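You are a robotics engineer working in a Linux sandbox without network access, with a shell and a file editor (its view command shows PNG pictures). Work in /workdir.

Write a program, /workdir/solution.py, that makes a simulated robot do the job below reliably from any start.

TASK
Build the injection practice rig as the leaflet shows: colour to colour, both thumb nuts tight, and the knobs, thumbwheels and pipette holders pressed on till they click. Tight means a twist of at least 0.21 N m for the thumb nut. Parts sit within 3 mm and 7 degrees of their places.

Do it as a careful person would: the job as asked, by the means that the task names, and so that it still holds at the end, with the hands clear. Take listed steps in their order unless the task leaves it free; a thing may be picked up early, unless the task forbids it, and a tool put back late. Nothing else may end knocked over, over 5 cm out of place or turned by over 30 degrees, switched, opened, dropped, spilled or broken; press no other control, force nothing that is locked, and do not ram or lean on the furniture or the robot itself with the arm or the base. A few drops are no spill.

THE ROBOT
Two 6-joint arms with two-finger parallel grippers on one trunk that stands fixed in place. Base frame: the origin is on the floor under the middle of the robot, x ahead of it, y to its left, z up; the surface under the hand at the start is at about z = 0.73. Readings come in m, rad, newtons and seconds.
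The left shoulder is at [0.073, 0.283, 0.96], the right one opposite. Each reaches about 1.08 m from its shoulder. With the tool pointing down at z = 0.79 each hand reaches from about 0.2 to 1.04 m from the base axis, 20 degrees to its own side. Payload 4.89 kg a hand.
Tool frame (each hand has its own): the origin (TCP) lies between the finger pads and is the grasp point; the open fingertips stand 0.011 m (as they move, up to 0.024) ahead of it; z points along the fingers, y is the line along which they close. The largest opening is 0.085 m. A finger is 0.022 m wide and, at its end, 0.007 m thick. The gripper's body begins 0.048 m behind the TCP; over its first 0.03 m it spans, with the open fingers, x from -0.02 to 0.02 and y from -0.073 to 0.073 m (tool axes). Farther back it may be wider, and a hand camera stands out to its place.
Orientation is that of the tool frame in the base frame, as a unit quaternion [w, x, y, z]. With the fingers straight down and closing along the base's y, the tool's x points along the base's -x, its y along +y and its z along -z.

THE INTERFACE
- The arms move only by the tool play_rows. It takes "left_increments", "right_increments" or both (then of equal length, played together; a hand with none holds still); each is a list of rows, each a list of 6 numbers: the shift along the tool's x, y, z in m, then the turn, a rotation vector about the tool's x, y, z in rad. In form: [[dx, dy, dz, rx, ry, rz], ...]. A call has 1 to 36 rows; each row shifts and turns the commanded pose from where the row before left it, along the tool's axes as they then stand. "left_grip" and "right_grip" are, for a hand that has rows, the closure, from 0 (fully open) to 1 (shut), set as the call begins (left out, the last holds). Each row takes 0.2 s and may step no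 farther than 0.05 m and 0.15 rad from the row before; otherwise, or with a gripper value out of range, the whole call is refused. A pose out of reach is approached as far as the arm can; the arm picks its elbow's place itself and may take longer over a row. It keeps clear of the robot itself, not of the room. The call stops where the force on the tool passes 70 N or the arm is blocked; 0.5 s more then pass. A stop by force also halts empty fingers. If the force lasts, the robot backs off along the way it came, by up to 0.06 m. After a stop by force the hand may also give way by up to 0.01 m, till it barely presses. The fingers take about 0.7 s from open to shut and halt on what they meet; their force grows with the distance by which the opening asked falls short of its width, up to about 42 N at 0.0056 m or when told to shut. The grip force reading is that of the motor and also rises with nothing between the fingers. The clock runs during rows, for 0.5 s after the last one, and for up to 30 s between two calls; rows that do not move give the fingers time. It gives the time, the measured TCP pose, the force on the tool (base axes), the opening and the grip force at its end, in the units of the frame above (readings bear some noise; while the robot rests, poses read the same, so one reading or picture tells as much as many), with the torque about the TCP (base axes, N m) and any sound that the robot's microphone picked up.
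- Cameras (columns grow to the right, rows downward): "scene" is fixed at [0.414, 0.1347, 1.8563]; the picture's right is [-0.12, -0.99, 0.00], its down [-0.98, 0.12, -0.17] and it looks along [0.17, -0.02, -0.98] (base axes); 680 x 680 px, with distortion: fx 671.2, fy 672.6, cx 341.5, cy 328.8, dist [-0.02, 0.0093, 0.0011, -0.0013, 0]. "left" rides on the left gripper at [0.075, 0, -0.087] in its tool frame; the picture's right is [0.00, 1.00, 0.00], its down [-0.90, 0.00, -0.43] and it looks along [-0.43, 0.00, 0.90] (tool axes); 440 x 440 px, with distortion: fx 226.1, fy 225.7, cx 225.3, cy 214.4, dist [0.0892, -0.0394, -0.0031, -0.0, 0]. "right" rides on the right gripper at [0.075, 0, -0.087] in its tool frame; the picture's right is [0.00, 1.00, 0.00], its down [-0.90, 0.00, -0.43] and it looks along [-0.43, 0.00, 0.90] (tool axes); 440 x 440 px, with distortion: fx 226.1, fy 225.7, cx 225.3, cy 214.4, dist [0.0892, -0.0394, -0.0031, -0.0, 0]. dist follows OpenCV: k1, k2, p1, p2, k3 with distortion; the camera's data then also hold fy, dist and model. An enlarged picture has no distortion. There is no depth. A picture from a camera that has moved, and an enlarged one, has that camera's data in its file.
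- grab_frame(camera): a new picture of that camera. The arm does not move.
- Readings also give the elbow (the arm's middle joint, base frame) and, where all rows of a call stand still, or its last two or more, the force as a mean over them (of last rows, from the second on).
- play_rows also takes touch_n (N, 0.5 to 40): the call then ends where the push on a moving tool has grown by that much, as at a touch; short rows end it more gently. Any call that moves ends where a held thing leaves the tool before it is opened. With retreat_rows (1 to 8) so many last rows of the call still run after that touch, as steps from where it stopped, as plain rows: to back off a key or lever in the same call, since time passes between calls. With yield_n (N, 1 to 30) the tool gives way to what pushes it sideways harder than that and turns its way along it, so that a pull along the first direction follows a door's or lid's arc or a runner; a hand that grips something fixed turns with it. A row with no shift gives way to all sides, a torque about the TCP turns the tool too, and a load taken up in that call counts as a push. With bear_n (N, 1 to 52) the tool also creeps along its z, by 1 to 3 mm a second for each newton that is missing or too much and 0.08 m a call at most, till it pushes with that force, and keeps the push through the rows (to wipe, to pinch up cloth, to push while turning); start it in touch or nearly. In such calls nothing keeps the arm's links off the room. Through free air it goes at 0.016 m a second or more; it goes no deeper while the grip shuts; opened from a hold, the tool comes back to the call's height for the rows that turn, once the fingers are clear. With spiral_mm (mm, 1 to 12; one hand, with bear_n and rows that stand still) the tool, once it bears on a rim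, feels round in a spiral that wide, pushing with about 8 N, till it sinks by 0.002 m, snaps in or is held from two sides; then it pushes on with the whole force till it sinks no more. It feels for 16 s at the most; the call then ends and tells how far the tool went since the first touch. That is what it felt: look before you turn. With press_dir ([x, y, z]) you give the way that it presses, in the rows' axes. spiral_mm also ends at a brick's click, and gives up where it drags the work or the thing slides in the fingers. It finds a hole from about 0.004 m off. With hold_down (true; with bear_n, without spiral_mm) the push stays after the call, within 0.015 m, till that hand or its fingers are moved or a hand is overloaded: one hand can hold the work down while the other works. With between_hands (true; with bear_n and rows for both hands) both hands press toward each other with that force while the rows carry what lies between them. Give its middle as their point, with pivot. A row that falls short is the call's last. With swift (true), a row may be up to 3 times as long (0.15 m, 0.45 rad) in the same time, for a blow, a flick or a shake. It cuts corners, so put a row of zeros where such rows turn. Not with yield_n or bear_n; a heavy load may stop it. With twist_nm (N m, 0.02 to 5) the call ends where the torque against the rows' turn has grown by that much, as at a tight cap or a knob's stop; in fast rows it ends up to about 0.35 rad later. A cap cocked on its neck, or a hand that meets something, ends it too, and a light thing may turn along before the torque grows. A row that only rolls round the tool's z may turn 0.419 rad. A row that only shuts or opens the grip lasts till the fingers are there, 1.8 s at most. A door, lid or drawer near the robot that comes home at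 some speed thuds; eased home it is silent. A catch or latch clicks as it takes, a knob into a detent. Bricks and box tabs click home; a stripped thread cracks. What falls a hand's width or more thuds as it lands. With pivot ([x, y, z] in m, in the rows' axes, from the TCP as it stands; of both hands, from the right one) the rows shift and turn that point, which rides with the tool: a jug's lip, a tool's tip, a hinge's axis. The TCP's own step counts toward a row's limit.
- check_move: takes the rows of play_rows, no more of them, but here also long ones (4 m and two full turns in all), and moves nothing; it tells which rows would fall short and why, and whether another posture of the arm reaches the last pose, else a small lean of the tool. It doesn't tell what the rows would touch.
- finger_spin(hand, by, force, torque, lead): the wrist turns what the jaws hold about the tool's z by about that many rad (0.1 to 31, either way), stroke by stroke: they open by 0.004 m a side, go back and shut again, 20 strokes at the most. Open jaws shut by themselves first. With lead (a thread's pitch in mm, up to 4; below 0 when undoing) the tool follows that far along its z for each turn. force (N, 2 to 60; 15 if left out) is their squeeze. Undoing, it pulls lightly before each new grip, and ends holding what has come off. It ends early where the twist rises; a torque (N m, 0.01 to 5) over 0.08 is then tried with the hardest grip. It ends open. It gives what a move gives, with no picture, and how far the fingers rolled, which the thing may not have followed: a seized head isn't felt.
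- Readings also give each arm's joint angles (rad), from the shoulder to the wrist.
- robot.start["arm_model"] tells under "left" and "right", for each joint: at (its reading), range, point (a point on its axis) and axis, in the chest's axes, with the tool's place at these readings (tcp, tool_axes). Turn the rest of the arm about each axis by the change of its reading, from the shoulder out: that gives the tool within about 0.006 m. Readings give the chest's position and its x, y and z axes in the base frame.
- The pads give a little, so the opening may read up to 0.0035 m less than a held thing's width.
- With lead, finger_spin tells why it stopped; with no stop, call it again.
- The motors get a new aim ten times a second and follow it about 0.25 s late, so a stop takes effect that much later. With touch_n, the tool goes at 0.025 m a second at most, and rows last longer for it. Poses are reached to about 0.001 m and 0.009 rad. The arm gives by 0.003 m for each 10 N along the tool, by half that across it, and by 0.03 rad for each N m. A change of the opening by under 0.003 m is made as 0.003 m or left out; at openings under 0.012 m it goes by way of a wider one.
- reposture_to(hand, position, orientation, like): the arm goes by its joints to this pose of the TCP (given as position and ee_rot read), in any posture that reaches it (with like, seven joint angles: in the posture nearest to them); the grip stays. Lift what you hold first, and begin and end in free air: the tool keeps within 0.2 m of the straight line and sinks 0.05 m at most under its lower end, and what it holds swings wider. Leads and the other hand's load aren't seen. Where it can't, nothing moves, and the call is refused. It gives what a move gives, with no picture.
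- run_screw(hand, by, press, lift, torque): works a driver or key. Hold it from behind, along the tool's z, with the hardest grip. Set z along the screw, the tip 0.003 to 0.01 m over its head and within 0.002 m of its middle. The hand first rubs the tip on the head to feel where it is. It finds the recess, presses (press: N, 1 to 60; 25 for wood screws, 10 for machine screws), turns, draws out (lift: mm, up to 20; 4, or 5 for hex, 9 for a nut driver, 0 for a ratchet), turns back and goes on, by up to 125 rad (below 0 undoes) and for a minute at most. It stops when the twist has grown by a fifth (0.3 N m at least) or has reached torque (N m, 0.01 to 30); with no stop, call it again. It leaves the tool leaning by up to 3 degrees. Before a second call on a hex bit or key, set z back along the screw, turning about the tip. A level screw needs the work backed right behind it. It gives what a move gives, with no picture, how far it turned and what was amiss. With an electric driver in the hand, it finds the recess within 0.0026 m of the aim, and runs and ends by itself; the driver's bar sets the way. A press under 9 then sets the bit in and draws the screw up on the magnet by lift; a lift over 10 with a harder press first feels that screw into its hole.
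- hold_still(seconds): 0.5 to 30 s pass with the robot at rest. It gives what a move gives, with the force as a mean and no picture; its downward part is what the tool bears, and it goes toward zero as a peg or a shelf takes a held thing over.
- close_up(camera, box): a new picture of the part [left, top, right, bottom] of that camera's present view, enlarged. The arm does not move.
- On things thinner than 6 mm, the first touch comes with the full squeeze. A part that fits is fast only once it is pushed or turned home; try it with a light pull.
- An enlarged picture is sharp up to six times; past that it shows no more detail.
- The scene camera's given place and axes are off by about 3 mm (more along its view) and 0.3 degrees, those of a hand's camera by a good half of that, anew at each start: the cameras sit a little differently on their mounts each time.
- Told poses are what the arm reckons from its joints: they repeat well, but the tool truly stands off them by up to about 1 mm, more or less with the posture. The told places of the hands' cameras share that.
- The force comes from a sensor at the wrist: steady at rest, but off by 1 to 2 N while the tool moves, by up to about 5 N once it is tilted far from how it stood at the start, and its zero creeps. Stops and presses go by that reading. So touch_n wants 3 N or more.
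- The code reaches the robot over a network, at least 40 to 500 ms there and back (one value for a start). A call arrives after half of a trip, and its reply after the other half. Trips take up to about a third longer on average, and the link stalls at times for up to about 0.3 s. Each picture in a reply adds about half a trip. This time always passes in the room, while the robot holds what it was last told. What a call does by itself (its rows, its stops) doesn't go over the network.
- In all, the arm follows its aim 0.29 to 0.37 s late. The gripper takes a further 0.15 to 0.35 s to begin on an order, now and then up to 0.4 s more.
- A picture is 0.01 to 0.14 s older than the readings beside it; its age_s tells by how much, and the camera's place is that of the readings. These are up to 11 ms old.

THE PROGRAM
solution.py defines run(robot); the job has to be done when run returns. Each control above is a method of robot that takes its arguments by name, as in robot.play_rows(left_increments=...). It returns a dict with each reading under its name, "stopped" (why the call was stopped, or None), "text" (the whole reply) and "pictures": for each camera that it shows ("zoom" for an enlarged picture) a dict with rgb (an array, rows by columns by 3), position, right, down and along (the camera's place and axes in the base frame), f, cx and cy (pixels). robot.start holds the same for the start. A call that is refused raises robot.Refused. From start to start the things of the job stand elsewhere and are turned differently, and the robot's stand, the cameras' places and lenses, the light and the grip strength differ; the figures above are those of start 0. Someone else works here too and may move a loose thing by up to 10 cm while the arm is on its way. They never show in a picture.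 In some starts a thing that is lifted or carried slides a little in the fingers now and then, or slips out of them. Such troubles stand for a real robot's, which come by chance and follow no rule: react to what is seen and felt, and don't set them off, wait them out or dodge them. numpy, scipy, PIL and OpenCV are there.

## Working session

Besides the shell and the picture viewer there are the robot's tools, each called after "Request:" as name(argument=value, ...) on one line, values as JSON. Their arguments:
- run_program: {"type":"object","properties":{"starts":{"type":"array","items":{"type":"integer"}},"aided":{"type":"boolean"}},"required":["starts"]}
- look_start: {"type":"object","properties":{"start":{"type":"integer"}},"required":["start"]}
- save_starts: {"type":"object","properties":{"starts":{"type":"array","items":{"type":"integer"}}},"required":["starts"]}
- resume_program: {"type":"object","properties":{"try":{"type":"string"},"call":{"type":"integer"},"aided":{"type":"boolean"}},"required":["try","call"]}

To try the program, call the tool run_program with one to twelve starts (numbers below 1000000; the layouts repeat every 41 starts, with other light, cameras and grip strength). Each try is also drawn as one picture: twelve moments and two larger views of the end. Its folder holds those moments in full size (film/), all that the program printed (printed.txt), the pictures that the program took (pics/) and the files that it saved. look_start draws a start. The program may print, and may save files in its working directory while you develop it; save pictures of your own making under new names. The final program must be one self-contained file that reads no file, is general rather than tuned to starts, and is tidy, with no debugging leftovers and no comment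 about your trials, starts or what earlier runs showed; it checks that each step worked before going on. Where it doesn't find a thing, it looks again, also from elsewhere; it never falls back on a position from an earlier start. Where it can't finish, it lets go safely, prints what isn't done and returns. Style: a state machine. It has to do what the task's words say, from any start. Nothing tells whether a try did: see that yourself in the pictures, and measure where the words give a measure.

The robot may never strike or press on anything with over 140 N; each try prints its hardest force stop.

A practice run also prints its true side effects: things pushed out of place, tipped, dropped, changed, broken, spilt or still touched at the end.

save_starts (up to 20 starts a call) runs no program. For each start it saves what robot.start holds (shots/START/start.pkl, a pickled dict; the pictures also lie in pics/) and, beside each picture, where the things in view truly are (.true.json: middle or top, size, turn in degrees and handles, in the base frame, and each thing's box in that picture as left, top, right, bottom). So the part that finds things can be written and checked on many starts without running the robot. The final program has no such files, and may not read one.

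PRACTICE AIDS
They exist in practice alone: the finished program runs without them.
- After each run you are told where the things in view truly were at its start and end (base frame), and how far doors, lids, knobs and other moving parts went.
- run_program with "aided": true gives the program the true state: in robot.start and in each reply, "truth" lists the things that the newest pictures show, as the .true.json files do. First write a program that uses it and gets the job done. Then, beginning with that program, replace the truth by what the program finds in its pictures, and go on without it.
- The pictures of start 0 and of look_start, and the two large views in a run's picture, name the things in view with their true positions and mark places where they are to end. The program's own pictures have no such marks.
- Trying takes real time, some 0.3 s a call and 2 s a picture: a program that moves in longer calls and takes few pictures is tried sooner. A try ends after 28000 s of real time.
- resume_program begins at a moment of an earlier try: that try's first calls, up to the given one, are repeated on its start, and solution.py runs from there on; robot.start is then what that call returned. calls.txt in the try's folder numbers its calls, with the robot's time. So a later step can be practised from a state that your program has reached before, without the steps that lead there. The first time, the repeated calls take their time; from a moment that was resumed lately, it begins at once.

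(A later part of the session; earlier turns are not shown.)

```bash
cd /workdir && cat src/35_find.py src/40_arm.py
```

```text
# ---------------------------------------------------------------- finding parts

LEVEL = (3, 3, 0.01, 0.01, 0.01, 10)
ANYHOW = (3, 3, 3, 10, 10, 10)


def best_first(matches):
    return sorted(matches, key=lambda m: -m.evidence)


def refined(views, kind, frame, spread, known, reaches=(3.5, 2.5, 1.7, 1.2, 0.8, 0.6)):
    """The match that a fit from this pose comes to; the spread is meant along the base's axes."""
    shape, centre = kind.shape, apply(frame, kind.shape.middle)
    near = [(other, place) for other, place in known if norm(place[:2, 3] - centre[:2]) < other.reach + shape.reach + 0.06]
    scale = kind.cell / 0.0015
    return Match(views, shape, fit(views, shape, frame, spread, np.multiply(reaches, scale), near, pose(*centre)), near, max(0.7, reaches[-1] * scale))


def level_matches(views, kind, frames, known):
    """Fits that keep the height and the lean of these poses, also from the turns in which the kind looks much the same."""
    return best_first(refined(views, kind, frame @ pose(yaw=turn), LEVEL, known) for frame in frames for turn in kind.doubles)


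def find_bench(views):
    frames = Layer(views, (0.55, 0.15, BENCH_Z), 0.8, BENCH.cell).search(BENCH, 1, np.arange(-20, 20, 0.7) * DEG)
    return fit(views, BENCH.shape, frames[0], (10, 10, 0.1, 0.01, 0.01, 1), (10, 6, 4, 4))


def find_leaflet(views, bench):
    layer = Layer(views, apply(bench, [0.58, 0.37, LEAFLET.face]), 0.15, LEAFLET.cell)
    frames = [fit(views, LEAFLET.shape, frame @ pose(y=slide), (5, 20, 0.1, 0.01, 0.01, 1), (12, 6, 4, 4))
              for frame in layer.search(LEAFLET, 8, yaw_of(bench) + np.arange(-18, 18, 0.7) * DEG) for slide in (-0.016, 0, 0.016)]
    return max(frames, key=lambda frame: Match(views, LEAFLET.shape, frame, reach=4).merit)


class Survey:
    """Views of a stretch of the bench, in which things that stand upright are sought."""

    def __init__(self, views, middle, half):
        self.views, self.middle, self.half, self.layers = views, middle, half, {}

    def matches(self, kind, count, known):
        layer = Layer(self.views, (*self.middle[:2], BENCH_Z + kind.face), self.half, kind.cell)
        return level_matches(self.views, kind, self.layers.setdefault((kind.face, kind.cell), layer).search(kind, count), known)

    def best(self, kind, known=()):
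        match = self.matches(kind, 4, known)[0]
        if match.merit < 0.4:
            raise Trouble(f"the {kind.name} is not in sight")
        return match.frame


def find_racked(views, kind, rack):
    """The pose of a pipette holder on one end of the rack."""
    ends = [rack @ pose(yaw=flip) @ pose(-0.095, 0, 0.0583) for flip in (0, np.pi)]
    frames = [frame @ pitch(4 * DEG) for end in ends for frame in
              Layer(views, apply(end, kind.face * UP), 0.04, kind.cell).search(kind, 2, yaw_of(end) + np.arange(-15, 16, 5) * DEG)]
    return best_first(refined(views, kind, frame, LEVEL, ()) for frame in frames)[0].frame


def find_base_again(views, frame, known):
    """The match for the base, which may have slid a little; in doubt it is fitted from places round about too."""
    def fitted(shift):
        return refined(views, BASE, frame @ pose(*shift), (2, 2, 0.7, 0.1, 0.1, 0.7), known, (1.2, 0.8, 0.4, 0.3, 0.2))

    match = fitted((0, 0, 0))
    return match if match.merit > 0.8 else max([match, *map(fitted, around(0.005, 0))], key=lambda m: m.merit)


def find_held(views, kind, tool, held):
    """The match for a part in the fingers: either about as it was taken, or slid down between them."""
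    ranked = []
    for slide in np.arange(0, max(2 * kind.half[2] - kind.grip, 0.016), 0.003):
        spread = (0.3, 0.5, 2, 0.5, 2, 0.5) if slide else (1.5, 0.5, 0.2, 0.5, 0.7, 0.5)
        match = Match(views, kind.shape, fit(views, kind.shape, raised(tool @ held, -slide), spread, (2, 1.2, 0.7, 0.5, 0.4), (), tool), (), 0.4)
        aside = norm(match.centre[:2] - apply(tool @ held, kind.shape.middle)[:2])
        ranked.append((match.merit - 0.04 * bool(slide) - 0.01 * (aside / MM) ** 2, match))
    return max(ranked, key=lambda pair: pair[0])[1]


def settled(views, kind, match, known):
    """A match's pose, laid exactly flat where it nearly is so. A riser is the same either way up, and a knob nearly."""
    frame, flipped = match.frame, match.frame @ about(kind.shape.middle, DOWN)
    if kind is RISER and frame[2, 2] < 0:
        frame = flipped
    if kind is KNOB:
        frame = best_first(Match(views, KNOB_BORE, way_up, known, 0.9) for way_up in (frame, flipped))[0].frame
    up = frame[2, :3]
    flat = up * (1, 1, 0) if kind.is_round and abs(up[2]) < 0.5 else np.round(up)
    if up @ flat < np.cos(4 * DEG) * norm(flat):
        return frame
    level = about(match.centre, upended(frame[:3, :3] @ flat)) @ frame
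    height = apply(level, kind.shape.skin)[:, 2].min() - BENCH_Z
    if height < 0.003:
        level = refined(views, kind, raised(level, -height), LEVEL, known)
    else:
        level = refined(views, kind, level, (3, 3, 3, 0.01, 0.01, 10), known)
    return level.frame if level.merit > match.merit - 0.04 else frame


def find_near(views, kind, frame, half, known, count=1):
    """Matches for a thing that lies as it did, but may have been shifted and turned, though not end for end."""
    centre = apply(frame, kind.shape.middle)
    found = Pile(views, kind.shape, centre, half, known).search([(frame[2, :3], centre[2])], 45, count)
    found = [other for other in found if other[:3, 2] @ frame[:3, 2] > 0]
    return level_matches(views, kind, [frame, *distinct(kind, found, count + 1, 1)], known)


def find_anyhow(views, kind, middle, half, known, guesses=()):
    """Matches for a thing that may lie in any way on the bench or on the known things, or stand upright at any height."""
    pile = Pile(views, kind.shape, middle, half, known)
    lies = [(UP, BENCH_Z + level * pile.cell) for level in range(4, len(pile.maps) - 4, 2)]
    for lean in np.arange(0, 181, 15) * DEG:
        count = 1 if kind.is_round else max(1, 4 * round(6 * np.sin(lean)))
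        lies += [(np.array(up), None) for up in around(np.sin(lean), np.cos(lean), count)]
    frames = [*guesses, *distinct(kind, pile.search(lies, 30, 2), 32, 6 if half > 0.03 else 20)]
    matches = best_first(refined(views, kind, frame, ANYHOW, known) for frame in frames)
    flips = np.c_[np.zeros((5, 3)), [(180, 0, 0), (0, 180, 0), (0, 0, 180), (90, 0, 0), (-90, 0, 0)]] * DEG
    jolts = np.vstack([np.eye(6), -np.eye(6)]) * np.repeat([0.005, 0.3], 3)
    for changes, count in ((flips, 3), (jolts, 2), (flips, 1)):
        frames = [match.frame @ about(kind.shape.middle, twist(change)) for match in matches[:count] for change in changes]
        matches = best_first(matches + [refined(views, kind, frame, ANYHOW, known) for frame in frames])
    return matches


def distinct(kind, frames, count, each):
    """The first few poses that differ from each other, with at most so many at each place."""
    kept = []
    for frame in frames:
        centre = apply(frame, kind.shape.middle)
        near = [np.diag(frame[:3, :3].T @ other[:3, :3]) for other, place in kept if norm(centre - place) < 0.012]
        if len(near) < each and all((same[2] if kind.is_round else np.abs(same).min()) < 0.93 for same in near):
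            kept.append((frame, centre))
        if len(kept) == count:
            break
    return [frame for frame, _ in kept]


# ---------------------------------------------------------------- the arms

UPPER_ARM, FOREARM, WRIST_SIDE, WRIST_LINK, TOOL_LENGTH = 0.425, 0.392, 0.134, 0.100, 0.242
FULL_OPENING = 0.0853


def fingertip(opening):
    """How far the fingertips stand ahead of the TCP: they swing forward as they shut."""
    return np.sqrt(0.0575 ** 2 - (0.037 - (0.085 - opening) / 2) ** 2) - 0.033


@functools.lru_cache(maxsize=None)
def hand_shape(opening):
    """The gripper in the tool frame, for an opening in whole mm."""
    shape = Shape(1.6)
    tip, gap = fingertip(opening * MM) / MM, opening / 2
    for side in (1, -1):
        shape.box(-11, 11, side * gap, side * (gap + 7.5), tip - 7, tip)
        shape.box(-11, 11, side * gap, side * (gap + 13.5), tip - 38, tip - 6)
    shape.step = 3.0
    for side in (1, -1):
        shape.box(-19.5, 19.5, side * (gap - 1), side * (gap + 29), tip - 58, tip - 39)
    shape.box(-20, 20, -min(gap + 41, 72), min(gap + 41, 72), -62, -48)
    shape.box(-20, 20, -64 - gap / 5, 64 + gap / 5, -97, -62)
    shape.step = 5.0
    shape.drum(0, 0, 39, -200, -97)
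    return shape


def camera_shape():
    """The camera, its bracket and the box opposite, in the tool frame."""
    shape = Shape(3.0)
    shape.box(69, 95, -16, 16, -112, -86, -25 * DEG)
    shape.box(38, 74, -7, 7, -118, -108, -25 * DEG)
    shape.box(-51, -28, -15, 15, -119, -81)
    return shape


CAMERA = camera_shape()


def tool_pose(position, yaw, tilt=0.0):
    """A tool that points down with its camera on the side given by yaw, then tilted about its closing line."""
    return pose(*position, yaw) @ DOWN @ pitch(tilt)


def tool_angles(tool):
    yaw = np.arctan2(tool[0, 1], -tool[1, 1])
    level = pose(yaw=-yaw) @ tool
    return yaw, np.arctan2(level[0, 2], -level[2, 2])


class Arm:
    """One arm with its gripper and camera: what it can reach, where it was told to be, and what it last read."""

    def __init__(self, robot, name):
        self.robot, self.name = robot, name
        self.side = 1 if name == "left" else -1
        start = robot.start
        self.shoulder = np.array(start["chest position"]) + start["arm_model"][name]["point"][0]
        self.roll_limit = start["arm_model"][name]["range"][-1][1]
        self.clicked = False
        self.read(start)
        picture = start["pictures"][name]
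        self.lens = {key: picture[key] for key in ("f", "cx", "cy", "dist")}
        self.frame_size = len(picture["rgb"])
        self.mount = inv(self.tool) @ camera_pose(picture)
        self.correction = np.eye(4)
        self.rest = tool_pose([0.42, 0.3 * self.side, 1.27], np.pi)

    def read(self, reply):
        w, x, y, z = reply[self.name + "_ee_rot"]
        self.tool = pose(*reply[self.name + "_position"])
        self.tool[:3, :3] = Rotation.from_quat([x, y, z, w]).as_matrix()
        self.force = np.array(reply[self.name + "_wrist_force"])
        self.torque = np.array(reply[self.name + "_ft_torque"])
        self.opening, self.stopped = reply[self.name + "_width"], reply["stopped"]
        self.listen(reply)

    def listen(self, reply):
        self.clicked |= bool(re.search("heard:.*(snap|click)", reply["text"]))
        return reply

    def posture(self, tool, spare=0.008):
        """Elbow, the two wrist points and the roll of the last joint for a tool pose; None out of reach."""
        centre = tool[:3, 3] - TOOL_LENGTH * tool[:3, 2]
        out = centre - self.shoulder
        level = norm(out[:2])
        if level < 0.28:
            return None
        pan = np.arctan2(out[1], out[0]) + self.side * np.arcsin(WRIST_SIDE / level)
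        ahead, across = np.array([np.cos(pan), np.sin(pan), 0]), np.array([-np.sin(pan), np.cos(pan), 0])
        link = np.cross(tool[:3, 2], across)
        link /= norm(link)
        wrist = centre - WRIST_LINK * link + self.side * WRIST_SIDE * across
        span = norm(wrist - self.shoulder)
        is_folded = self.side * across @ tool[:3, 2] > 0.84 - 5 * spare
        if is_folded or not 0.24 < span < UPPER_ARM + FOREARM - spare:
            return None
        rise = np.arcsin((wrist[2] - self.shoulder[2]) / span)
        rise += np.arccos((UPPER_ARM ** 2 + span ** 2 - FOREARM ** 2) / (2 * UPPER_ARM * span))
        elbow = self.shoulder + UPPER_ARM * (np.cos(rise) * ahead + [0, 0, np.sin(rise)])
        roll = np.arctan2(np.cross(-link, tool[:3, 0]) @ tool[:3, 2], -link @ tool[:3, 0])
        if abs(roll) > self.roll_limit - 7 * spare:
            return None
        return elbow, wrist, centre - WRIST_LINK * link, roll

    def to_partner(self, points):
        """The least distance from points to the other arm at its rest: to the line of its hand or of its upper arm."""
        hand = points - self.rest[:3, 3] * (1, -1, 1)
        hand[:, 2] = np.minimum(hand[:, 2], 0)
        upper_arm = points[:, :2] - (self.shoulder[0] + 0.02, self.side * WRIST_SIDE - self.shoulder[1])
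        return min(norm(hand, axis=1).min(), norm(upper_arm, axis=1).min())

    def rolled(self, place, roll):
        """The upright tool at a place, with the last joint at this roll."""
        out = place - self.shoulder
        return tool_pose(place, np.arctan2(out[1], out[0]) + self.side * np.arcsin(WRIST_SIDE / norm(out[:2])) + np.pi - roll)

    def course(self, start, goal, step=0.048, turn=0.14):
        """Tool poses on the straight way to the goal, turning the way round that the wrist allows."""
        ends = []
        for tool in (start, goal):
            yaw, tilt = tool_angles(tool)
            out = tool[:3, 3] - TOOL_LENGTH * tool[:3, 2] - self.shoulder
            pan = np.arctan2(out[1], out[0]) + self.side * np.arcsin(min(WRIST_SIDE / norm(out[:2]), 1))
            posture = self.posture(tool, spare=0)
            middle = pan + np.pi - (posture[3] if posture else 0)
            yaw = middle + wrap(yaw - middle)
            rest = untwist(inv(tool_pose(tool[:3, 3], yaw, tilt)) @ tool)
            ends.append(np.r_[tool[:3, 3], yaw, tilt, rest])
        change = ends[1] - ends[0]
        count = int(max(norm(change[:3]) / step, (norm(change[3:5]) + norm(change[8:])) / turn)) + 1
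        places = [ends[0] + change * (i + 1) / count for i in range(count)]
        return [tool_pose(p[:3], p[3], p[4]) @ twist(p[5:]) for p in places]

    def play(self, poses, opening=None, **options):
        """Goes through the poses; tells whether it got to the last one unhindered."""
        if opening is not None:
            options[self.name + "_grip"] = float(np.clip(1 - opening / FULL_OPENING, 0, 1))
        chain = [self.tool, *poses]
        rows = [untwist(inv(a) @ b).round(8).tolist() for a, b in zip(chain, chain[1:])]
        for first in range(0, len(rows), 36):
            options[self.name + "_increments"] = rows[first:first + 36]
            self.read(self.robot.play_rows(**options))
            if self.stopped and "left the tool" in self.stopped:
                raise Dropped("the part slipped out")
            if self.stopped:
                return False
        return True

    def move(self, *goals, opening=None, first_step=0.048):
        """Goes straight from goal to goal. The arm lands best after a last row of a few mm, so each leg ends with one."""
        poses = [self.tool]
        for goal in goals:
            poses += self.course(poses[-1], goal, first_step if goal is goals[0] else 0.048)
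            last = untwist(inv(poses[-2]) @ goal)
            share = 1 / max(norm(last[:3]) / 0.005, norm(last[3:]) / 0.04, 1e-9)
            if share < 0.6:
                poses.insert(-1, poses[-2] @ twist(last * (1 - share)))
            poses.append(goal)
        if self.play(poses[1:], opening) and norm((self.tool - goal)[:3, 3]) > 0.003:
            self.play([*self.course(self.tool, goal, 0.02), goal])
        if self.stopped:
            raise Trouble("the arm was held up")
        if norm((self.tool - goal)[:3, 3]) > 0.008:
            raise NoWay("the arm fell short")

    def feel(self, distance, touch, gentle=0.006, way=UP):
        """Goes so far against a direction, slowly at first and at last; gives the distance left where it touched something."""
        start, depths = self.tool, [0.0]
        while depths[-1] < distance:
            is_slow = depths[-1] < gentle or depths[-1] > distance - 0.011
            depths.append(min(depths[-1] + (0.0015 if is_slow else 0.005), distance))
        self.play([pose(*(-depth * way)) @ start for depth in depths[1:]], touch_n=touch)
        return distance - (start[:3, 3] - self.tool[:3, 3]) @ way

    def bear(self, force, poses=None, **options):
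        """Presses straight down, standing still or going through the poses."""
        if self.tool[2, 2] > -np.cos(2 * DEG):
            options["press_dir"] = (-self.tool[2, :3]).tolist()
        self.play(poses or [self.tool] * 2, bear_n=force, **options)

    def roll(self, angle, *then, **options):
        """Turns about the fingers' own line, clockwise from behind; tells whether it got all the way."""
        turns = np.linspace(0, angle, int(abs(angle) / 0.41) + 2)[1:]
        return self.play([*(self.tool @ pose(yaw=turn) for turn in turns), *then], **options)

    def grip(self, opening):
        self.play([self.tool], opening)

    def look(self, box=None):
        """An enlarged picture of a part of this hand's view, or of all of it."""
        box = [0, 0, self.frame_size, self.frame_size] if box is None else [int(v) for v in box]
        picture = self.listen(self.robot.close_up(camera=self.name, box=box))["pictures"]["zoom"]
        return View(picture, self, [(hand_shape(round(self.opening / MM)), self.tool)])

    def look_at(self, points):
        """An enlarged picture that just holds these points, as far as the camera sees them."""
        lens, size = self.lens, self.frame_size
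        seen = apply(inv(self.tool @ self.mount @ self.correction), points)
        flat = np.clip(seen[:, :2] / np.maximum(seen[:, 2:], 0.01), -1.1, 1.1)
        square = (flat ** 2).sum(1, keepdims=True)
        pixels = flat * (1 + lens["dist"][0] * square + lens["dist"][1] * square ** 2) * lens["f"]
        pixels = np.clip(pixels + (lens["cx"], lens["cy"]), 0, size)
        low, high = pixels.min(0), pixels.max(0)
        side = int(np.clip((high - low).max(), size / 6 + 1, size))
        corner = np.clip((low + high - side) / 2, 0, size - side).astype(int)
        return self.look([*corner, *(corner + side)])
```

```bash
cd /workdir && cat src/50_room.py src/55_plan.py
```

```text
# ---------------------------------------------------------------- the room and the free space in it

LEFT_WALL, BACK_WALL = 0.822, 0.82
AMPLE = 0.03


class Thing:
    """One thing of the kit and its pose. It is lost while that pose is in doubt, and seated once it belongs to the rig."""

    def __init__(self, kind, frame, lost=False, seated=False):
        self.kind, self.frame, self.lost, self.seated = kind, frame, lost, seated

    @property
    def centre(self):
        return apply(self.frame, self.kind.shape.middle)

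    def surroundings(self, margin):
        """Points round the thing, for framing a picture of it."""
        skin = self.kind.shape.skin
        return apply(self.frame, list(itertools.product(*zip(skin.min(0) - margin, skin.max(0) + margin))))


def square(middle, half):
    return np.asarray(middle) + half * np.array([(1, 1, 0), (1, -1, 0), (-1, 1, 0), (-1, -1, 0)])


class Room:
    """Where everything stands, and how near a pose of an arm comes to it."""

    def __init__(self, bench, leaflet):
        self.bench, self.leaflet = bench, leaflet
        self.things = []

    def others(self, *but):
        return [thing for thing in self.things if thing not in but and not thing.lost]

    def known(self, *but):
        return [(thing.kind.shape, thing.frame) for thing in self.others(*but)]

    def is_taken(self, centre, *but):
        """Whether what is seen at this place is a known thing, a piece of the rig, or a drawing on the leaflet."""
        def claims(thing):
            if thing.seated:
                return thing.kind.shape.distance(apply(inv(thing.frame), [centre]), body_only=True) < 0
            return norm(thing.centre - centre) < 0.007

        x, y, _ = apply(inv(self.leaflet), centre)
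        return (x > 0.015 and abs(y) < 0.21) or any(map(claims, self.others(*but)))

    def to_fixtures(self, points):
        inside = apply(inv(self.bench), points)
        walls = min(LEFT_WALL - inside[:, 1].max(), BACK_WALL - inside[:, 0].max())
        return min(walls - 0.004, LEAFLET.shape.distance(apply(inv(self.leaflet), points)))

    def to_things(self, points, but=(), most=AMPLE, owner=None):
        """The least gap between points and the things; where it is small, also between the things and the points' owner."""
        least = most
        points = points[points[:, 2] < BENCH_Z + 0.13 + most]
        for thing in self.others(*but) if len(points) else ():
            shape = thing.kind.shape
            near = points[norm(points[:, :2] - thing.frame[:2, 3], axis=1) < shape.reach + most]
            gap = shape.distance(apply(inv(thing.frame), near)) if len(near) else most
            if owner and 0 < gap < 0.015:
                gap = min(gap, owner[0].distance(apply(inv(owner[1]) @ thing.frame, shape.skin)))
            least = min(least, gap)
        return least

    def clearance(self, arm, tool, opening, but=(), load=None):
        """The least gap round an arm at this pose, up to AMPLE; below zero if it hits something or does not reach."""
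        posture = arm.posture(tool)
        if posture is None:
            return -1.0
        joints = np.array([*posture[:3], tool[:3, 3] - TOOL_LENGTH * tool[:3, 2]])
        links = np.linspace(joints[:-1], joints[1:], 4).reshape(-1, 3)
        hand = hand_shape(round(opening / MM))
        skin, camera = apply(tool, hand.skin), apply(tool, CAMERA.skin)
        least = min(self.to_fixtures(links) - 0.055, links[:, 2].min() - BENCH_Z - 0.08, arm.to_partner(links) - 0.15,
                    8 * (skin[:, 2].min() - BENCH_Z - 0.0008), camera[:, 2].min() - BENCH_Z - 0.003)
        if least < 0:
            return least
        points = np.vstack([skin, camera] + ([] if load is None else [apply(tool, load)]))
        return min(least, self.to_fixtures(points), self.to_things(points, but, owner=(hand, tool)),
                   self.to_things(links, but, 0.1) - 0.07)

    def free_arc(self, arm, place, opening, but):
        """The first and last roll of the widest free turn of an upright tool at a place."""
        rolls = np.linspace(-1, 1, 31) * (arm.roll_limit - 0.15)
        runs = itertools.groupby(rolls, lambda roll: self.clearance(arm, raised(arm.rolled(place, roll), 0.004), opening, but) > 0.007)
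        arc = max((list(run) for is_free, run in runs if is_free), key=len, default=[])
        if len(arc) < 3:
            raise Trouble("there is no room to turn")
        return arc[0], arc[-1]

    def viewpoint(self, arm, target, distance, yaw, keep_yaw=0.3):
        """A free pose that points the tool at the target, as upright, as close and as near this yaw as can be."""
        choices = itertools.product(np.arange(-180, 180, 20) * DEG, np.arange(-45, 46, 7.5) * DEG, (0, 0.03, 0.06, 0.1))
        for turn, tilt, more in sorted(choices, key=lambda c: keep_yaw * abs(c[0]) + abs(c[1]) + 4 * c[2]):
            tool = tool_pose(target, yaw + turn, tilt) @ pose(z=-distance - more)
            if self.clearance(arm, tool, FULL_OPENING) > 0.02:
                return tool
        return None


class Route:
    """A free way for one arm from a pose to another. It may pass close to things only near its ends."""

    def __init__(self, room, arm, start, goal, opening, but=(), load=None):
        self.arm, self.start, self.goal = arm, start, goal
        self.gap = functools.partial(room.clearance, arm, opening=opening, but=but, load=load)
        self.ends = [(end[:3, 3], np.clip(self.gap(end) - 0.004, -0.006, 0.014)) for end in (start, goal)]
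        self.bench = room.bench

    def is_free(self, a, b, widening=0.15):
        return np.allclose(a, b) or all(
            self.gap(tool) >= min(0.014, *(gap + widening * norm(tool[:3, 3] - end) for end, gap in self.ends))
            for tool in self.arm.course(a, b, 0.025, 0.2))

    def corners(self):
        """Straight if it can be, else over the top and as low as can be, else by way of the open space before the shoulder."""
        start, goal = self.start, self.goal
        if self.is_free(start, goal):
            return [goal]
        for height in min(start[2, 3], goal[2, 3]) + np.array([0.03, 0.06, 0.09, 0.12, 0.16, 0.22, 0.3]):
            path = [start, *(raised(end, max(height - end[2, 3], 0)) for end in (start, goal)), goal]
            if all(self.is_free(path[i], path[i + 1]) for i in (1, 0, 2)):
                return [b for a, b in zip(path, path[1:]) if not np.allclose(a, b)]
        path = self.way_out(start) + self.way_out(goal)[::-1]
        ahead, corners = [tool for a, b in zip(path, path[1:]) for tool in self.arm.course(a, b, 0.05, 1)], [start]
        while ahead:
            farthest = next((i for i in range(len(ahead) - 1, 0, -1) if self.is_free(corners[-1], ahead[i])), 0)
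            corners, ahead = [*corners, ahead[farthest]], ahead[farthest + 1:]
        return corners[1:]

    def way_out(self, end):
        """Poses that lead, in small steps at first, from an end to the open space."""
        hub = np.array([0.55, 0.2 * self.arm.side, BENCH_Z + 0.22])
        steps = np.vstack([np.eye(5, dtype=int), -np.eye(5, dtype=int)])
        queue, seen = [(0, (0,) * 5, [end])], {(0,) * 5}
        while queue and len(seen) < 1200:
            _, cell, path = heapq.heappop(queue)
            posture = self.arm.posture(path[-1], 0)
            centre = self.arm.rolled(hub, 0.7 * posture[3] if posture else 0)
            if self.is_free(path[-1], centre, 0.05):
                return [*path, centre]
            for new in {tuple(step + cell) for step in steps} - seen:
                seen.add(new)
                tool = about(end[:3, 3], pose(yaw=0.15 * new[3])) @ end @ pitch(0.1 * new[4])
                tool[:3, 3] += 0.02 * self.bench[:3, :3] @ new[:3]
                if self.is_free(path[-1], tool, 0.05):
                    heapq.heappush(queue, (norm(tool[:3, 3] - hub) - 2 * self.gap(tool), new, [*path, tool]))
        raise NoWay("there is no free way")


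# ---------------------------------------------------------------- choosing how to take a part

HOVER = 0.05
TILTS = np.arange(-45, 66, 5) * DEG
QUARTERS = np.arange(4) * np.pi / 2


class Pinch:
    """Two opposite sides of a part, as a frame in it whose y runs from the one to the other and whose z is about up."""

    def __init__(self, kind, turn):
        self.frame = pose(*kind.shape.middle) @ turn
        self.half = norm(turn[:3, :3].T * kind.half, axis=1).round(5)
        self.width = 2 * self.half[1]
        self.touched = tuple((np.abs(turn[2, :3]) * kind.half[2] if kind.is_round else self.half).round(5))
        if kind.is_round and abs(turn[2, 1]) > 0.5:
            self.width = kind.shape.skin[:, 2].max() + 0.0007
            self.frame[2, 3] = self.width / 2
        self.is_upright = turn[2, 2] > 0.5
        self.deepest = kind.shape.middle[2] - kind.grip if self.is_upright else min(self.half[2] - 0.002, 0.01)

    @classmethod
    def all_of(cls, kind, frame, step):
        """The pinches that a part offers as it lies; on a round one, so many degrees apart."""
        up = frame[2, :3]
        first = np.arctan2(up[1], up[0]) if kind.is_round else 0
        turns = [pose(yaw=first + yaw) for yaw in (np.arange(0, 360, step) * DEG if kind.is_round else QUARTERS)]
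        turns += [pose(yaw=first) @ twist([0, 0, 0, roll, 0, 0]) for roll in QUARTERS[1::2]]
        turns = [turn @ pitch(quarter) for turn in turns for quarter in QUARTERS]
        return [cls(kind, turn) for turn in turns if up @ turn[:3, 2] > 0.55 and abs(up @ turn[:3, 1]) < 0.68]


@functools.lru_cache(maxsize=None)
def pinching_tool(width, touched, tilt, shift, depth):
    """The tool in a pinch's frame, with the fingertips' lower corner so deep; and how far the pads then reach over the part."""
    tool = DOWN @ pitch(tilt)
    corner = np.array([-0.011 * np.sign(tilt), 0, fingertip(width)])
    tool[:3, 3] = shift - apply(tool, corner * (min(0.7, 2 * abs(tilt)), 1, 1))[0], 0, -depth - apply(tool, corner)[2]
    face = apply(inv(tool), np.array(list(itertools.product(np.linspace(-1, 1, 13), [0], np.linspace(-1, 1, 5)))) * touched)
    return tool, np.minimum(0.011 - np.abs(face[:, 0]), corner[2] - face[:, 2]).max()


class Grasp:
    """A way to take a part: the tool in its frame, the opening and the direction for coming in, and where it is to be put."""

    def __init__(self, arm, pinch, tool, skew, opening):
        self.arm, self.pinch, self.width, self.opening = arm, pinch, pinch.width, min(opening, FULL_OPENING)
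        self.tool = pinch.frame @ about(tool[:3, 3] + fingertip(pinch.width) * tool[:3, 2], pose(yaw=skew)) @ tool
        self.held = inv(pinch.frame @ tool)
        self.way = self.spot = None

    def turn_in_part(self, angle):
        self.pinch.frame, self.tool = pose(yaw=angle) @ self.pinch.frame, pose(yaw=angle) @ self.tool
        self.held = self.held @ pose(yaw=-angle)

    def backed(self, frame, distance):
        return pose(*(distance * self.way)) @ frame @ self.tool


def crowding(gap):
    return 1 - min(gap, 0.008) / 0.008


class Planner:
    """Finds a grasp that brings a part straight to its seat, or else to a free spot where it lies better."""

    def __init__(self, room, arms, thing, seat=None, failed=()):
        self.room, self.arms, self.thing, self.kind, self.seat, self.failed = room, arms, thing, thing.kind, seat, failed
        self.seat_costs = {}

    def way_in(self, grasp, frame):
        """How crowded it is round a grasp, and the direction from which the hand comes; None if it cannot get there."""
        tool = frame @ grasp.tool

        def gap(shift):
            return self.room.clearance(grasp.arm, pose(*shift) @ tool, grasp.opening, [self.thing])

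        if gap(0 * UP) > 0.0005:
            steep = UP - tool[:3, 1] * tool[2, 1]
            for way in (steep / norm(steep), -tool[:3, 2]):
                least = min(gap(way * distance) for distance in (0.005, 0.025, HOVER))
                if least > 0.0005:
                    return crowding(least), way
        return None

    def ways_on(self, arm, held, opening):
        """The turns in which the held part can stand on its seat, each after its cost; best first."""
        kind, ways = self.kind, []
        first = yaw_of(self.seat) - tool_angles(self.seat @ inv(held))[0]
        for turn in first + np.arange(0, 360, 15) * DEG if kind.is_round else (0,):
            tool = raised(self.seat, kind.spare + 0.001) @ pose(yaw=turn) @ inv(held)
            gaps = (self.room.clearance(arm, raised(tool, height), opening, [self.thing]) for height in (0, 0.007, kind.depth + 0.03))
            if next(gaps) > 0 and (gap := min(gaps)) > 0.001:
                ways.append((crowding(gap) + 0.1 * abs(arm.posture(tool)[3]), turn))
        return sorted(ways)

    def choices(self, frame, purpose, limit):
        """The grasps that cost less than the limit for a purpose, cheapest first, whether there is room for them or not."""
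        kind, priced = self.kind, []
        skews = [0] if kind.is_round else np.array([0, -10, 10, -20, 20]) * DEG
        ways = [(25 * abs(shift) + 40 * rise + 3 * abs(skew) + 25 * (0.014 - room), shift, rise, skew, room)
                for shift in (0, -0.005, 0.005, -0.01, 0.01, -0.02, 0.02) for rise in (0, 0.003, 0.007, 0.013)
                for skew in skews for room in (0.014, 0.007)]
        is_cramped = self.room.to_fixtures(apply(frame, kind.shape.skin)) < 0.05
        for pinch, tilt in itertools.product(Pinch.all_of(kind, frame, 5 if is_cramped else 15), TILTS):
            hand = frame @ pinch.frame @ pitch(-tilt)
            price = 0.5 * lean_of(hand) + abs(hand[2, 1]) + 5 * abs(pinch.width - 2 * kind.half[:2].min())
            price += sum(apart(hand, tool) < 0.05 and norm(untwist(inv(hand @ DOWN) @ tool)[3:]) < 0.4 for tool in self.failed)
            if lean_of(hand) > 66 * DEG or price > limit or purpose(pinch, tilt, 0, 0) == np.inf:
                continue
            for cost, shift, rise, skew, room in ways:
                tool, bite = pinching_tool(pinch.width, pinch.touched, tilt, shift, pinch.deepest - rise)
                span = pinch.width / np.cos(skew) + 0.022 * abs(np.tan(skew))
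                cost += price + purpose(pinch, tilt, shift, skew) + 80 * max(0.008 - bite, 0)
                if bite > 0.003 and span + 0.006 < FULL_OPENING and cost < limit:
                    priced += [(cost + 0.2 * i, arm, pinch, tool, skew, span + room) for i, arm in enumerate(self.arms)]
        return sorted(priced, key=lambda choice: choice[0])

    def grasps(self, frame, purpose, sequel, limit):
        """The grasps for which there is room, about best first; sequel gives the cost of what follows."""
        ready = []
        for number, (cost, *choice) in enumerate(self.choices(frame, purpose, limit)):
            while ready and ready[0][0] < cost + 0.3:
                yield heapq.heappop(ready)[2]
            grasp = Grasp(*choice)
            posture = grasp.arm.posture(frame @ grasp.tool)
            found = posture and sequel(grasp) < np.inf and self.way_in(grasp, frame)
            if found and hand_shape(round(grasp.width / MM) + 4).distance(apply(grasp.held, self.kind.shape.skin)) > 0:
                grasp.way = found[1]
                heapq.heappush(ready, (cost + found[0] + sequel(grasp) + 0.05 * abs(posture[3]), number, grasp))
        yield from (grasp for _, _, grasp in sorted(ready))

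    def direct(self, frame, limit=1.3):
        """A grasp with which the part can go straight onto its seat."""
        costs = self.seat_costs

        def purpose(pinch, tilt, shift, skew):
            suits = pinch.is_upright and abs(tilt) <= self.kind.slant and not skew and not (shift and self.kind is NUT)
            off_centre = abs(shift * pinch.frame[0, 0] - self.kind.button[0]) if self.kind.button and not self.kind.is_round else 0
            return abs(tilt) + 50 * off_centre if suits else np.inf

        def sequel(grasp):
            key = grasp.arm, *grasp.held[:3, 2 * self.kind.is_round:].round(5).ravel()
            if key not in costs:
                ways = [(0, 0)] if self.seat is None else self.ways_on(grasp.arm, grasp.held, grasp.width + 0.008)
                costs[key] = ways[0][0] if ways else np.inf
            return costs[key]

        return next(self.grasps(frame, purpose, sequel, limit), None)

    def lie(self, grasp, is_turning):
        """The part as it would lie on the bench's origin after this grasp: as it was, or rolled by a quarter turn."""
        turn = grasp.pinch.frame
        if is_turning:
            turn = turn @ pitch(-np.sign(turn[:3, 0] @ grasp.tool[:3, 2]) * np.pi / 2)
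        lie = upended(self.kind.up if turn[2, 2] > 0.5 else turn[:3, 2]) @ pose(*-self.kind.shape.middle)
        return raised(lie, BENCH_Z - apply(lie, self.kind.shape.skin)[:, 2].min())

    def shifting(self, frame, is_turning, limit=3):
        """Grasps that can put the part down elsewhere: as it lies, or rolled by a quarter turn towards upright."""
        def purpose(pinch, tilt, *_):
            if not is_turning:
                return 0.5 * abs(tilt) + 0.5 * (1 - pinch.frame[2, 2]) - 0.5 * (1 - round(frame[2, 2]))
            after, rise = tilt - np.sign(tilt) * np.pi / 2, -np.sign(tilt) * pinch.frame[2, 0] - pinch.frame[2, 2]
            if rise > 0.5 and TILTS[0] - 0.01 < after < TILTS[-1] + 0.01:
                return 2 * abs(max(tilt, after) - 55 * DEG) + 0.15 * pinch.half[0] / pinch.half[2] - 0.5 * abs(tilt)
            return np.inf

        def sequel(grasp):
            hand = apply(self.lie(grasp, is_turning) @ inv(grasp.held), hand_shape(round(grasp.width / MM)).skin)
            return 0 if hand[:, 2].min() > BENCH_Z + 0.0015 else np.inf

        return self.grasps(frame, purpose, sequel, limit)

    def is_handy(self, frame):
        """Whether the next move would be an easy one for a part that lay so."""
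        if frame[2, 2] > 0.5:
            slacks = (pose(0.008, 0, 0, 0.1), pose(-0.004, 0.007), pose(-0.004, -0.007, 0, -0.1))
            return all(self.direct(about(frame[:3, 3], slack) @ frame, 0.8) for slack in slacks)
        return next(self.shifting(frame, True, 1.3), None) is not None

    def free_spot(self, grasp, is_turning=False):
        """A clear place on the bench, roomy and near, where this grasp can put the part and the next one can take it."""
        room, lie, now = self.room, self.lie(grasp, is_turning), self.thing.frame @ inv(grasp.held)
        size = norm(apply(lie, self.kind.shape.skin)[:, :2], axis=1).max()
        wanted = size + (0.03 if lie[2, 2] > 0.5 and not is_turning else 0.08)
        places = []
        for x, y in itertools.product(np.arange(0.08, 0.5, 0.03), np.arange(0.04, 0.66, 0.03)):
            place = apply(room.bench, [(x, y, 0.002)])
            gap = min(room.to_things(place, [self.thing], wanted), room.to_fixtures(place), x - 0.02)
            if gap > min(size, 0.045) + 0.01:
                places.append((norm(place[0, :2] - now[:2, 3]) - 20 * gap, *place[0, :2]))
        facing = tool_angles(now)[0] - tool_angles(lie @ inv(grasp.held))[0]
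        skin = apply(grasp.held, self.kind.shape.skin)

        def has_room(spot):
            tools = (raised(spot @ inv(grasp.held), height) for height in (0, HOVER))
            return all(room.clearance(grasp.arm, tool, grasp.width + 0.012, [self.thing], skin) > 0.005 for tool in tools)

        def spots(left):
            while left:
                _, x, y = min(left)
                yield from (pose(x, y, 0, facing + turn * DEG) @ lie for turn in (0, 45, -45, 90, -90, 180))
                left = [place for place in left if np.hypot(place[1] - x, place[2] - y) > 0.07]

        return next(filter(self.is_handy, itertools.islice(filter(has_room, spots(places)), 48)), None)

    def relay(self):
        """A grasp and a spot that leave the part nearer to upright, or at least easier to take."""
        frame = self.thing.frame
        for is_turning in (True, False) if frame[2, 2] < 0.7 else (False,):
            for grasp in itertools.islice(self.shifting(frame, is_turning), 0, 24, 4):
                grasp.spot = self.free_spot(grasp, is_turning)
                if grasp.spot is not None:
                    return grasp
        return None

    def drag(self):
        """For a part that no grasp gets at: an arm, its pose with the shut fingertips on the part, and a free way to draw it."""
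        room, thing, shape = self.room, self.thing, self.kind.shape
        skin = apply(raised(thing.frame, 0.002), shape.skin)
        top = np.array([*thing.centre[:2], apply(thing.frame, shape.hulls[0])[:, 2].max()])

        def gap(way):
            return min(room.to_things(skin + way, [thing]), room.to_fixtures(skin + way))

        def is_free(arm, tool, *shifts):
            return all(room.clearance(arm, pose(*shift) @ tool, 0, [thing]) > 0.003 for shift in shifts)

        points = top + np.array([(0, 0, 0), *around(0.55 * self.kind.half[:2].min(), 0, 4)])
        hands = ((arm, tool_pose(point, yaw, tilt) @ pose(0.011 * np.sign(tilt), 0, -fingertip(0))) for tilt in sorted(TILTS, key=abs)
                 for point in points for yaw in np.arange(0, 360, 10) * DEG for arm in self.arms)
        hands = list(itertools.islice((hand for hand in hands if is_free(*hand, 0 * UP, 0.025 * UP)), 40))
        ways = np.vstack([around(length, 0, 24) for length in (0.03, 0.06, 0.1, 0.14)])
        ways = ways[apply(inv(room.bench), top + ways)[:, 0] > 0.06]
        for way in sorted(ways, key=lambda way: 0.3 * way[0] - gap(way)):
            path = np.linspace(0 * way, way, 9)[1:]
            for arm, tool in hands if min(map(gap, path)) > min(gap(0 * way), 0.002) - 0.001 else ():
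                if is_free(arm, tool, *path, way + 0.025 * UP):
                    return arm, tool, way
        return None
```

```bash
cd /workdir && sed -n 1,300p src/60_job.py
```

```text
# ---------------------------------------------------------------- the job

class Step:
    """One part of the leaflet: its kind, the step that it stands on (None for the base) and its place on that."""

    def __init__(self, kind, side, support, x, y, z, yaw=0.0):
        self.kind, self.side, self.support = kind, side, support
        self.place = pose(x * MM, y * MM, z * MM, yaw)
        self.name = kind.name + (f" on the {side} side" if side else "")
        self.needs_fastening = kind is NUT or bool(kind.button)
        self.thing, self.is_fast = None, False
        self.tries, self.failed = collections.Counter(), []

    @property
    def is_done(self):
        return self.thing is not None and self.thing.seated


def leaflet_steps():
    insert = Step(INSERT, None, None, 0, 30, 19)
    rows = []
    for colour, s in SIDES.items():
        outward = 0 if s > 0 else np.pi
        coarse = Step(COARSE[colour], colour, None, 131 * s, 13, 29)
        gold = Step(GOLD, colour, None, 119 * s, 30, 69, outward)
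        barrel = Step(BARREL[colour], colour, None, 70 * s, -42, 15.5)
        rows.append([Step(RISER, colour, None, 130 * s, 30, 15, outward), coarse,
                     Step(FINE, colour, None, 130 * s, 30, 51, outward), gold,
                     Step(NUT, colour, None, 140 * s, 30, 81), Step(KNOB, colour, coarse, 9 * s, -19, 22),
                     Step(HOLDER[colour], colour, gold, -33, 0, 12, np.pi), barrel,
                     Step(WHEEL, colour, barrel, 0, 0, 46)])
    return [insert, Step(DISH, None, insert, 0, 0, 10), *itertools.chain(*zip(*rows))]


NUT_TWIST = 0.21
CLICK_FORCE = 50


class Job:
    """The state machine. Each state is a method that does one thing, checks it, and returns the next state."""

    def __init__(self, robot):
        self.robot = robot
        self.arms = [Arm(robot, "right"), Arm(robot, "left")]
        self.steps = leaflet_steps()
        self.arm, self.step = self.arms[0], self.steps[0]
        self.room = self.base = self.thing = self.grasp = self.held = None
        self.turn, self.inspections = 0.0, 0
        self.state = self.look_round

    def run(self):
        while self.state:
            try:
                self.state = self.state()
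            except (Trouble, self.robot.Refused) as trouble:
                print(f"{self.step.name}: {trouble}")
                self.trace('TROUBLE', why=trouble)
                if self.held is not None:
                    self.thing.frame = self.arm.tool @ self.held
                    if isinstance(trouble, Dropped):
                        self.held, self.thing.lost = None, True
                self.state = self.give_up if self.tried("trouble") > 14 else self.regroup

    # ------------------------------------------------------------ helpers

    def tried(self, what):
        """Counts one more try at something within this step."""
        self.step.tries[what] += 1
        return self.step.tries[what]

    def use(self, arm):
        """Makes this the working arm, with the other one out of its way."""
        for other in self.arms:
            if other is not arm and norm(other.tool[:3, 3] - other.rest[:3, 3]) > 0.02:
                self.arm = other
                self.travel(other.rest)
        self.arm = arm
        self.arms = sorted(self.arms, key=lambda other: other is not arm)

    def load(self):
        """Points of the held part in the tool frame, with room for it to sag."""
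        skin = apply(self.held, self.thing.kind.shape.skin)
        return np.vstack([skin, skin - 0.007 * self.arm.tool[2, :3]])

    def travel(self, goal, opening=None, lift=()):
        """Goes by a free way, after a slow lift if one is given."""
        arm = self.arm
        but, load = ((), None) if self.held is None else ([self.thing], self.load())
        if opening is not None and opening < arm.opening and self.room.clearance(arm, goal, arm.opening) < 0.01:
            arm.grip(opening)
        corners = Route(self.room, arm, [arm.tool, *lift][-1], goal, max(opening or 0, arm.opening), but, load).corners()
        arm.move(*lift, *corners, opening=opening, first_step=0.015 if lift else 0.048)
        if self.held is not None and arm.opening < self.grasp.width - 0.0035:
            raise Dropped("the fingers are empty")

    def view_from(self, target, distance, yaw, keep_yaw=0.3):
        """Brings a hand's camera over a target; tells whether one can get there."""
        for arm in self.arms:
            tool = self.room.viewpoint(arm, target, distance, yaw, keep_yaw)
            if tool is not None:
                with contextlib.suppress(NoWay):
                    self.use(arm)
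                    self.travel(tool, FULL_OPENING)
                    return True
        return False

    def seat(self, step):
        support = step.support
        if support is None:
            return self.base.frame @ step.place
        return (support.thing.frame if support.is_done else self.seat(support)) @ step.place

    def planner(self, thing):
        seat = self.seat(self.step) if thing is self.step.thing else None
        return Planner(self.room, self.arms, thing, seat, self.step.failed)

    def height_on_seat(self, step):
        """How far a part is from home, if it is in line with its seat."""
        off = inv(self.seat(step)) @ step.thing.frame
        is_level = lean_of(off) < (2.5 if step.kind in (INSERT, DISH) else 5) * DEG
        is_square = step.kind.is_round or abs(yaw_of(off)) < 5 * DEG
        return off[2, 3] if norm(off[:2, 3]) < 0.0028 and is_level and is_square else np.inf

    def level_seat(self):
        """This step's seat with its height taken from the bench: pictures tell heights less well than the arm does."""
        seat = self.seat(self.step)
        return pose(*seat[:2, 3], BENCH_Z + (inv(self.base.frame) @ seat)[2, 3], yaw_of(seat))

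    def home(self):
        """The tool's pose that puts the held part on its seat."""
        return self.level_seat() @ pose(yaw=self.turn) @ inv(self.held)

    def short(self):
        """How far the held part has yet to be lowered."""
        return (self.arm.tool @ self.held - self.level_seat())[2, 3] - self.step.kind.spare

    def shift_base(self, frame):
        change = frame @ inv(self.base.frame)
        for thing in self.room.things:
            if thing.seated:
                thing.frame = change @ thing.frame

    def check_base(self, views):
        """Measures anew where the base stands, since it slides easily."""
        base = find_base_again(views, self.base.frame, self.room.known(self.base))
        self.trace('base', views=views[:1], shape=BASE.shape, blockers=self.room.known(self.base), found=[base], shift=untwist(inv(self.base.frame) @ base.frame))
        if base.merit < 0.6:
            self.shift_base(Survey([*views, self.arm.look()], self.base.frame[:3, 3], 0.3).best(BASE))
            raise Trouble("the base has moved")
        self.shift_base(base.frame)

    def let_go(self):
        """Opens the fingers and takes them out of the way."""
        arm, grasp = self.arm, self.grasp
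        self.held = None
        arm.grip(grasp.width + (0.008 if grasp.spot is None else 0.012))
        arm.move(raised(arm.tool, HOVER), first_step=0.02)

    # ------------------------------------------------------------ states: taking stock

    def look_round(self):
        """Finds the bench, and with it the walls, and the leaflet, before anything moves."""
        size = len(self.robot.start["pictures"]["scene"]["rgb"])
        views = [View(self.robot.close_up(camera="scene", box=[0, 0, size, size])["pictures"]["zoom"])]
        views += [arm.look() for arm in self.arms]
        bench = find_bench(views)
        self.room = Room(bench, find_leaflet(views, bench))
        return self.survey

    def survey(self):
        """Looks over the whole bench, sets the hands' cameras right by the base, and gives each step its part."""
        room, views = self.room, []
        for arm in sorted(self.arms, key=lambda a: a.side):
            self.use(arm)
            strips = (0.47, 0.69) if arm.side > 0 else (-0.19, 0.03, 0.25)
            for x in (0.09, 0.27, 0.45, 0.63):
                self.view_from(apply(room.bench, [x - 0.07, np.mean(strips), 0]), 0.33, np.pi)
                views += [self.arm.look_at(apply(room.bench, square((x, y, 0.01), 0.13))) for y in strips]
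        bench = Survey(views, apply(room.bench, [0.36, 0.28, 0]), 0.56)
        self.base = Thing(BASE, bench.best(BASE), seated=True)
        room.things = [self.base]
        for arm in self.arms:
            self.use(arm)
            close = [self.arm.look_at(self.base.surroundings(0)) for yaw in (110, 180, 250)
                     if self.view_from(self.base.centre, 0.22, yaw * DEG, 3) and self.arm is arm]
            self.base.frame = calibrate(arm, close, BASE.shape, self.base.frame)
            views += close
        room.leaflet = fit(views, LEAFLET.shape, room.leaflet, (5, 8, 0.1, 0.01, 0.01, 1), (8, 5, 3, 2))
        bench = Survey(views, bench.middle, bench.half)
        rack = Thing(RACK, bench.best(RACK, room.known()))
        room.things += [rack, *(Thing(kind, find_racked(views, kind, rack.frame)) for kind in HOLDER.values())]
        wanted = collections.Counter(step.kind for step in self.steps if step.kind not in HOLDER.values())
        found = [(match, kind) for kind, count in wanted.items() for match in bench.matches(kind, count + 11, room.known())]
        for match, kind in sorted(found, key=lambda f: -f[0].merit):
            skin = apply(match.frame, kind.shape.skin)
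            if wanted[kind] and match.merit > 0.45 and min(room.to_things(0.7 * skin + 0.3 * match.centre), room.to_fixtures(skin)) > 0:
                wanted[kind] -= 1
                room.things.append(Thing(kind, match.frame))
        room.things += [Thing(kind, pose(*bench.middle), lost=True) for kind in wanted.elements()]
        spare = list(room.things)
        for step in self.steps:
            step.thing = min((t for t in spare if t.kind is step.kind), key=lambda t: SIDES.get(step.side, 0) * t.frame[1, 3])
            spare.remove(step.thing)
        self.trace('survey', found=found, missing=[k.name for k in +wanted])
        return self.next_step

    def next_step(self):
        left = [step for step in self.steps if not step.is_done]
        if not left:
            return self.inspect
        self.step = left[0]
        self.thing = next((step.thing for step in left if step.thing.lost), self.step.thing)
        if self.tried("step") > 24:
            return self.give_up
        return self.search if self.thing.lost else self.plan

    def search(self):
        """Seeks a part round the place where it was, then patch by patch over the bench; then again, content with less."""
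        room, thing, kind = self.room, self.thing, self.thing.kind
        last = np.array([*thing.centre[:2], BENCH_Z])
        patches = apply(room.bench, list(itertools.product(np.arange(0.1, 0.71, 0.2), np.arange(-0.3, 0.71, 0.2), [0])))
        patches = sorted((p for p in patches if apply(inv(room.leaflet), p)[0] < 0.03 or room.to_fixtures(p[None]) > 0.05),
                         key=lambda p: norm(p - last))
        first = tool_angles(self.arm.tool)[0]
        for (yaw, least), middle in itertools.product(((first, 0.65), (first + 2, 0.58)), [last, *patches]):
            views = [self.arm.look_at(square(middle + 0.02 * UP, 0.125)) for aim in ((0.06, 0, 0), (-0.1, 0.12, 0), (-0.1, -0.12, 0))
                     if self.view_from(middle + apply(pose(yaw=yaw), aim), 0.22, yaw)]
            matches = find_anyhow(views, kind, middle, 0.125, room.known()) if views else []
            self.trace('search', views=views, found=matches)
            for _ in range(3):
                matches = [match for match in matches if match.merit > 0.42 and not room.is_taken(match.centre)]
                if matches and self.examine(matches[0].frame, least):
                    return self.next_step
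                matches = [match for match in matches if norm(match.centre - matches[0].centre) > 0.025 and match.merit > 0.55]
        return self.give_up

    def examine(self, guess, least=0.58):
        """Looks closely, from three sides, at where the part may be; tells whether it is there."""
        thing, kind, known = self.thing, self.thing.kind, self.room.known(self.thing)
        centre, yaw = apply(guess, kind.shape.middle), tool_angles(self.arm.tool)[0]
        extent = min(norm(kind.shape.skin - kind.shape.middle, axis=1).max(), 0.05) + 0.018
        views = [self.arm.look_at(square(centre, extent)) for turn in (0, 110, -110) if self.view_from(centre, 0.08, yaw + turn * DEG, 1)]
        matches = find_anyhow(views, kind, centre, 0.02, known, [guess]) if views else []
        matches = [match for match in matches if not self.room.is_taken(match.centre, thing)]
        thing.lost = not matches or matches[0].merit < least or matches[0].extent < 40
        if not thing.lost:
            thing.frame = settled(views, kind, matches[0], known)
        self.trace('examine', views=views, found=matches, blockers=known, lie=thing.frame)
        return not thing.lost

    # ------------------------------------------------------------ states: fetching a part

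    def plan(self):
        """Chooses how to take the part, or else a neighbour that is in the way."""
        step, thing = self.step, self.thing
        height = self.height_on_seat(step)
        if height < 0.0025 and (step.is_fast or step.tries["press"] > 1 or not step.needs_fastening):
            return self.accept
        if step.kind.button and height < step.kind.spare + 0.002 and self.tried("press") < 3:
            return self.press
        planner = self.planner(thing)
        self.grasp = planner.direct(thing.frame) or planner.relay()
        skin = np.vstack([apply(frame, thing.kind.shape.skin) for frame in (thing.frame, self.seat(step))])
        gaps = {s.thing: s.kind.shape.distance(apply(inv(s.thing.frame), skin)) for s in self.steps
                if not (s.is_done or s.thing.lost or s is step)}
        for other in sorted(gaps, key=gaps.get):
            if self.grasp is None and gaps[other] < 0.03:
                self.thing, self.grasp = other, self.planner(other).relay()
        self.trace('plan')
        if self.grasp:
            return self.approach
        return self.drag if self.tried("drag") < 7 else self.give_up

    def drag(self):
        """Draws the part out of a tight place with the fingertips."""
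        thing = self.thing = self.step.thing
        found = self.planner(thing).drag()
        self.trace('drag', way=found and found[2], ang=found and np.array(tool_angles(found[1])) / DEG)
        if found:
            arm, tool, way = found
            self.use(arm)
            self.travel(raised(tool, 0.025), 0)
            arm.feel(0.031, 4)
            start = arm.tool
            arm.bear(6, [start] * 2 + arm.course(start, pose(*way) @ start, 0.006))
            self.trace('dragged', shift=untwist(inv(tool) @ start), force=arm.force)
            thing.frame = pose(*(arm.tool - start)[:2, 3]) @ thing.frame
            arm.move(raised(arm.tool, 0.03), first_step=0.015)
        self.examine(thing.frame)
        return self.next_step

    def approach(self):
        """Goes over the part and looks whether it still lies there."""
        thing, grasp, kind = self.thing, self.grasp, self.thing.kind
        self.use(grasp.arm)
        self.step.failed.append(thing.frame @ grasp.tool)
        self.travel(grasp.backed(thing.frame, HOVER), grasp.opening)
        self.step.failed.pop()
```

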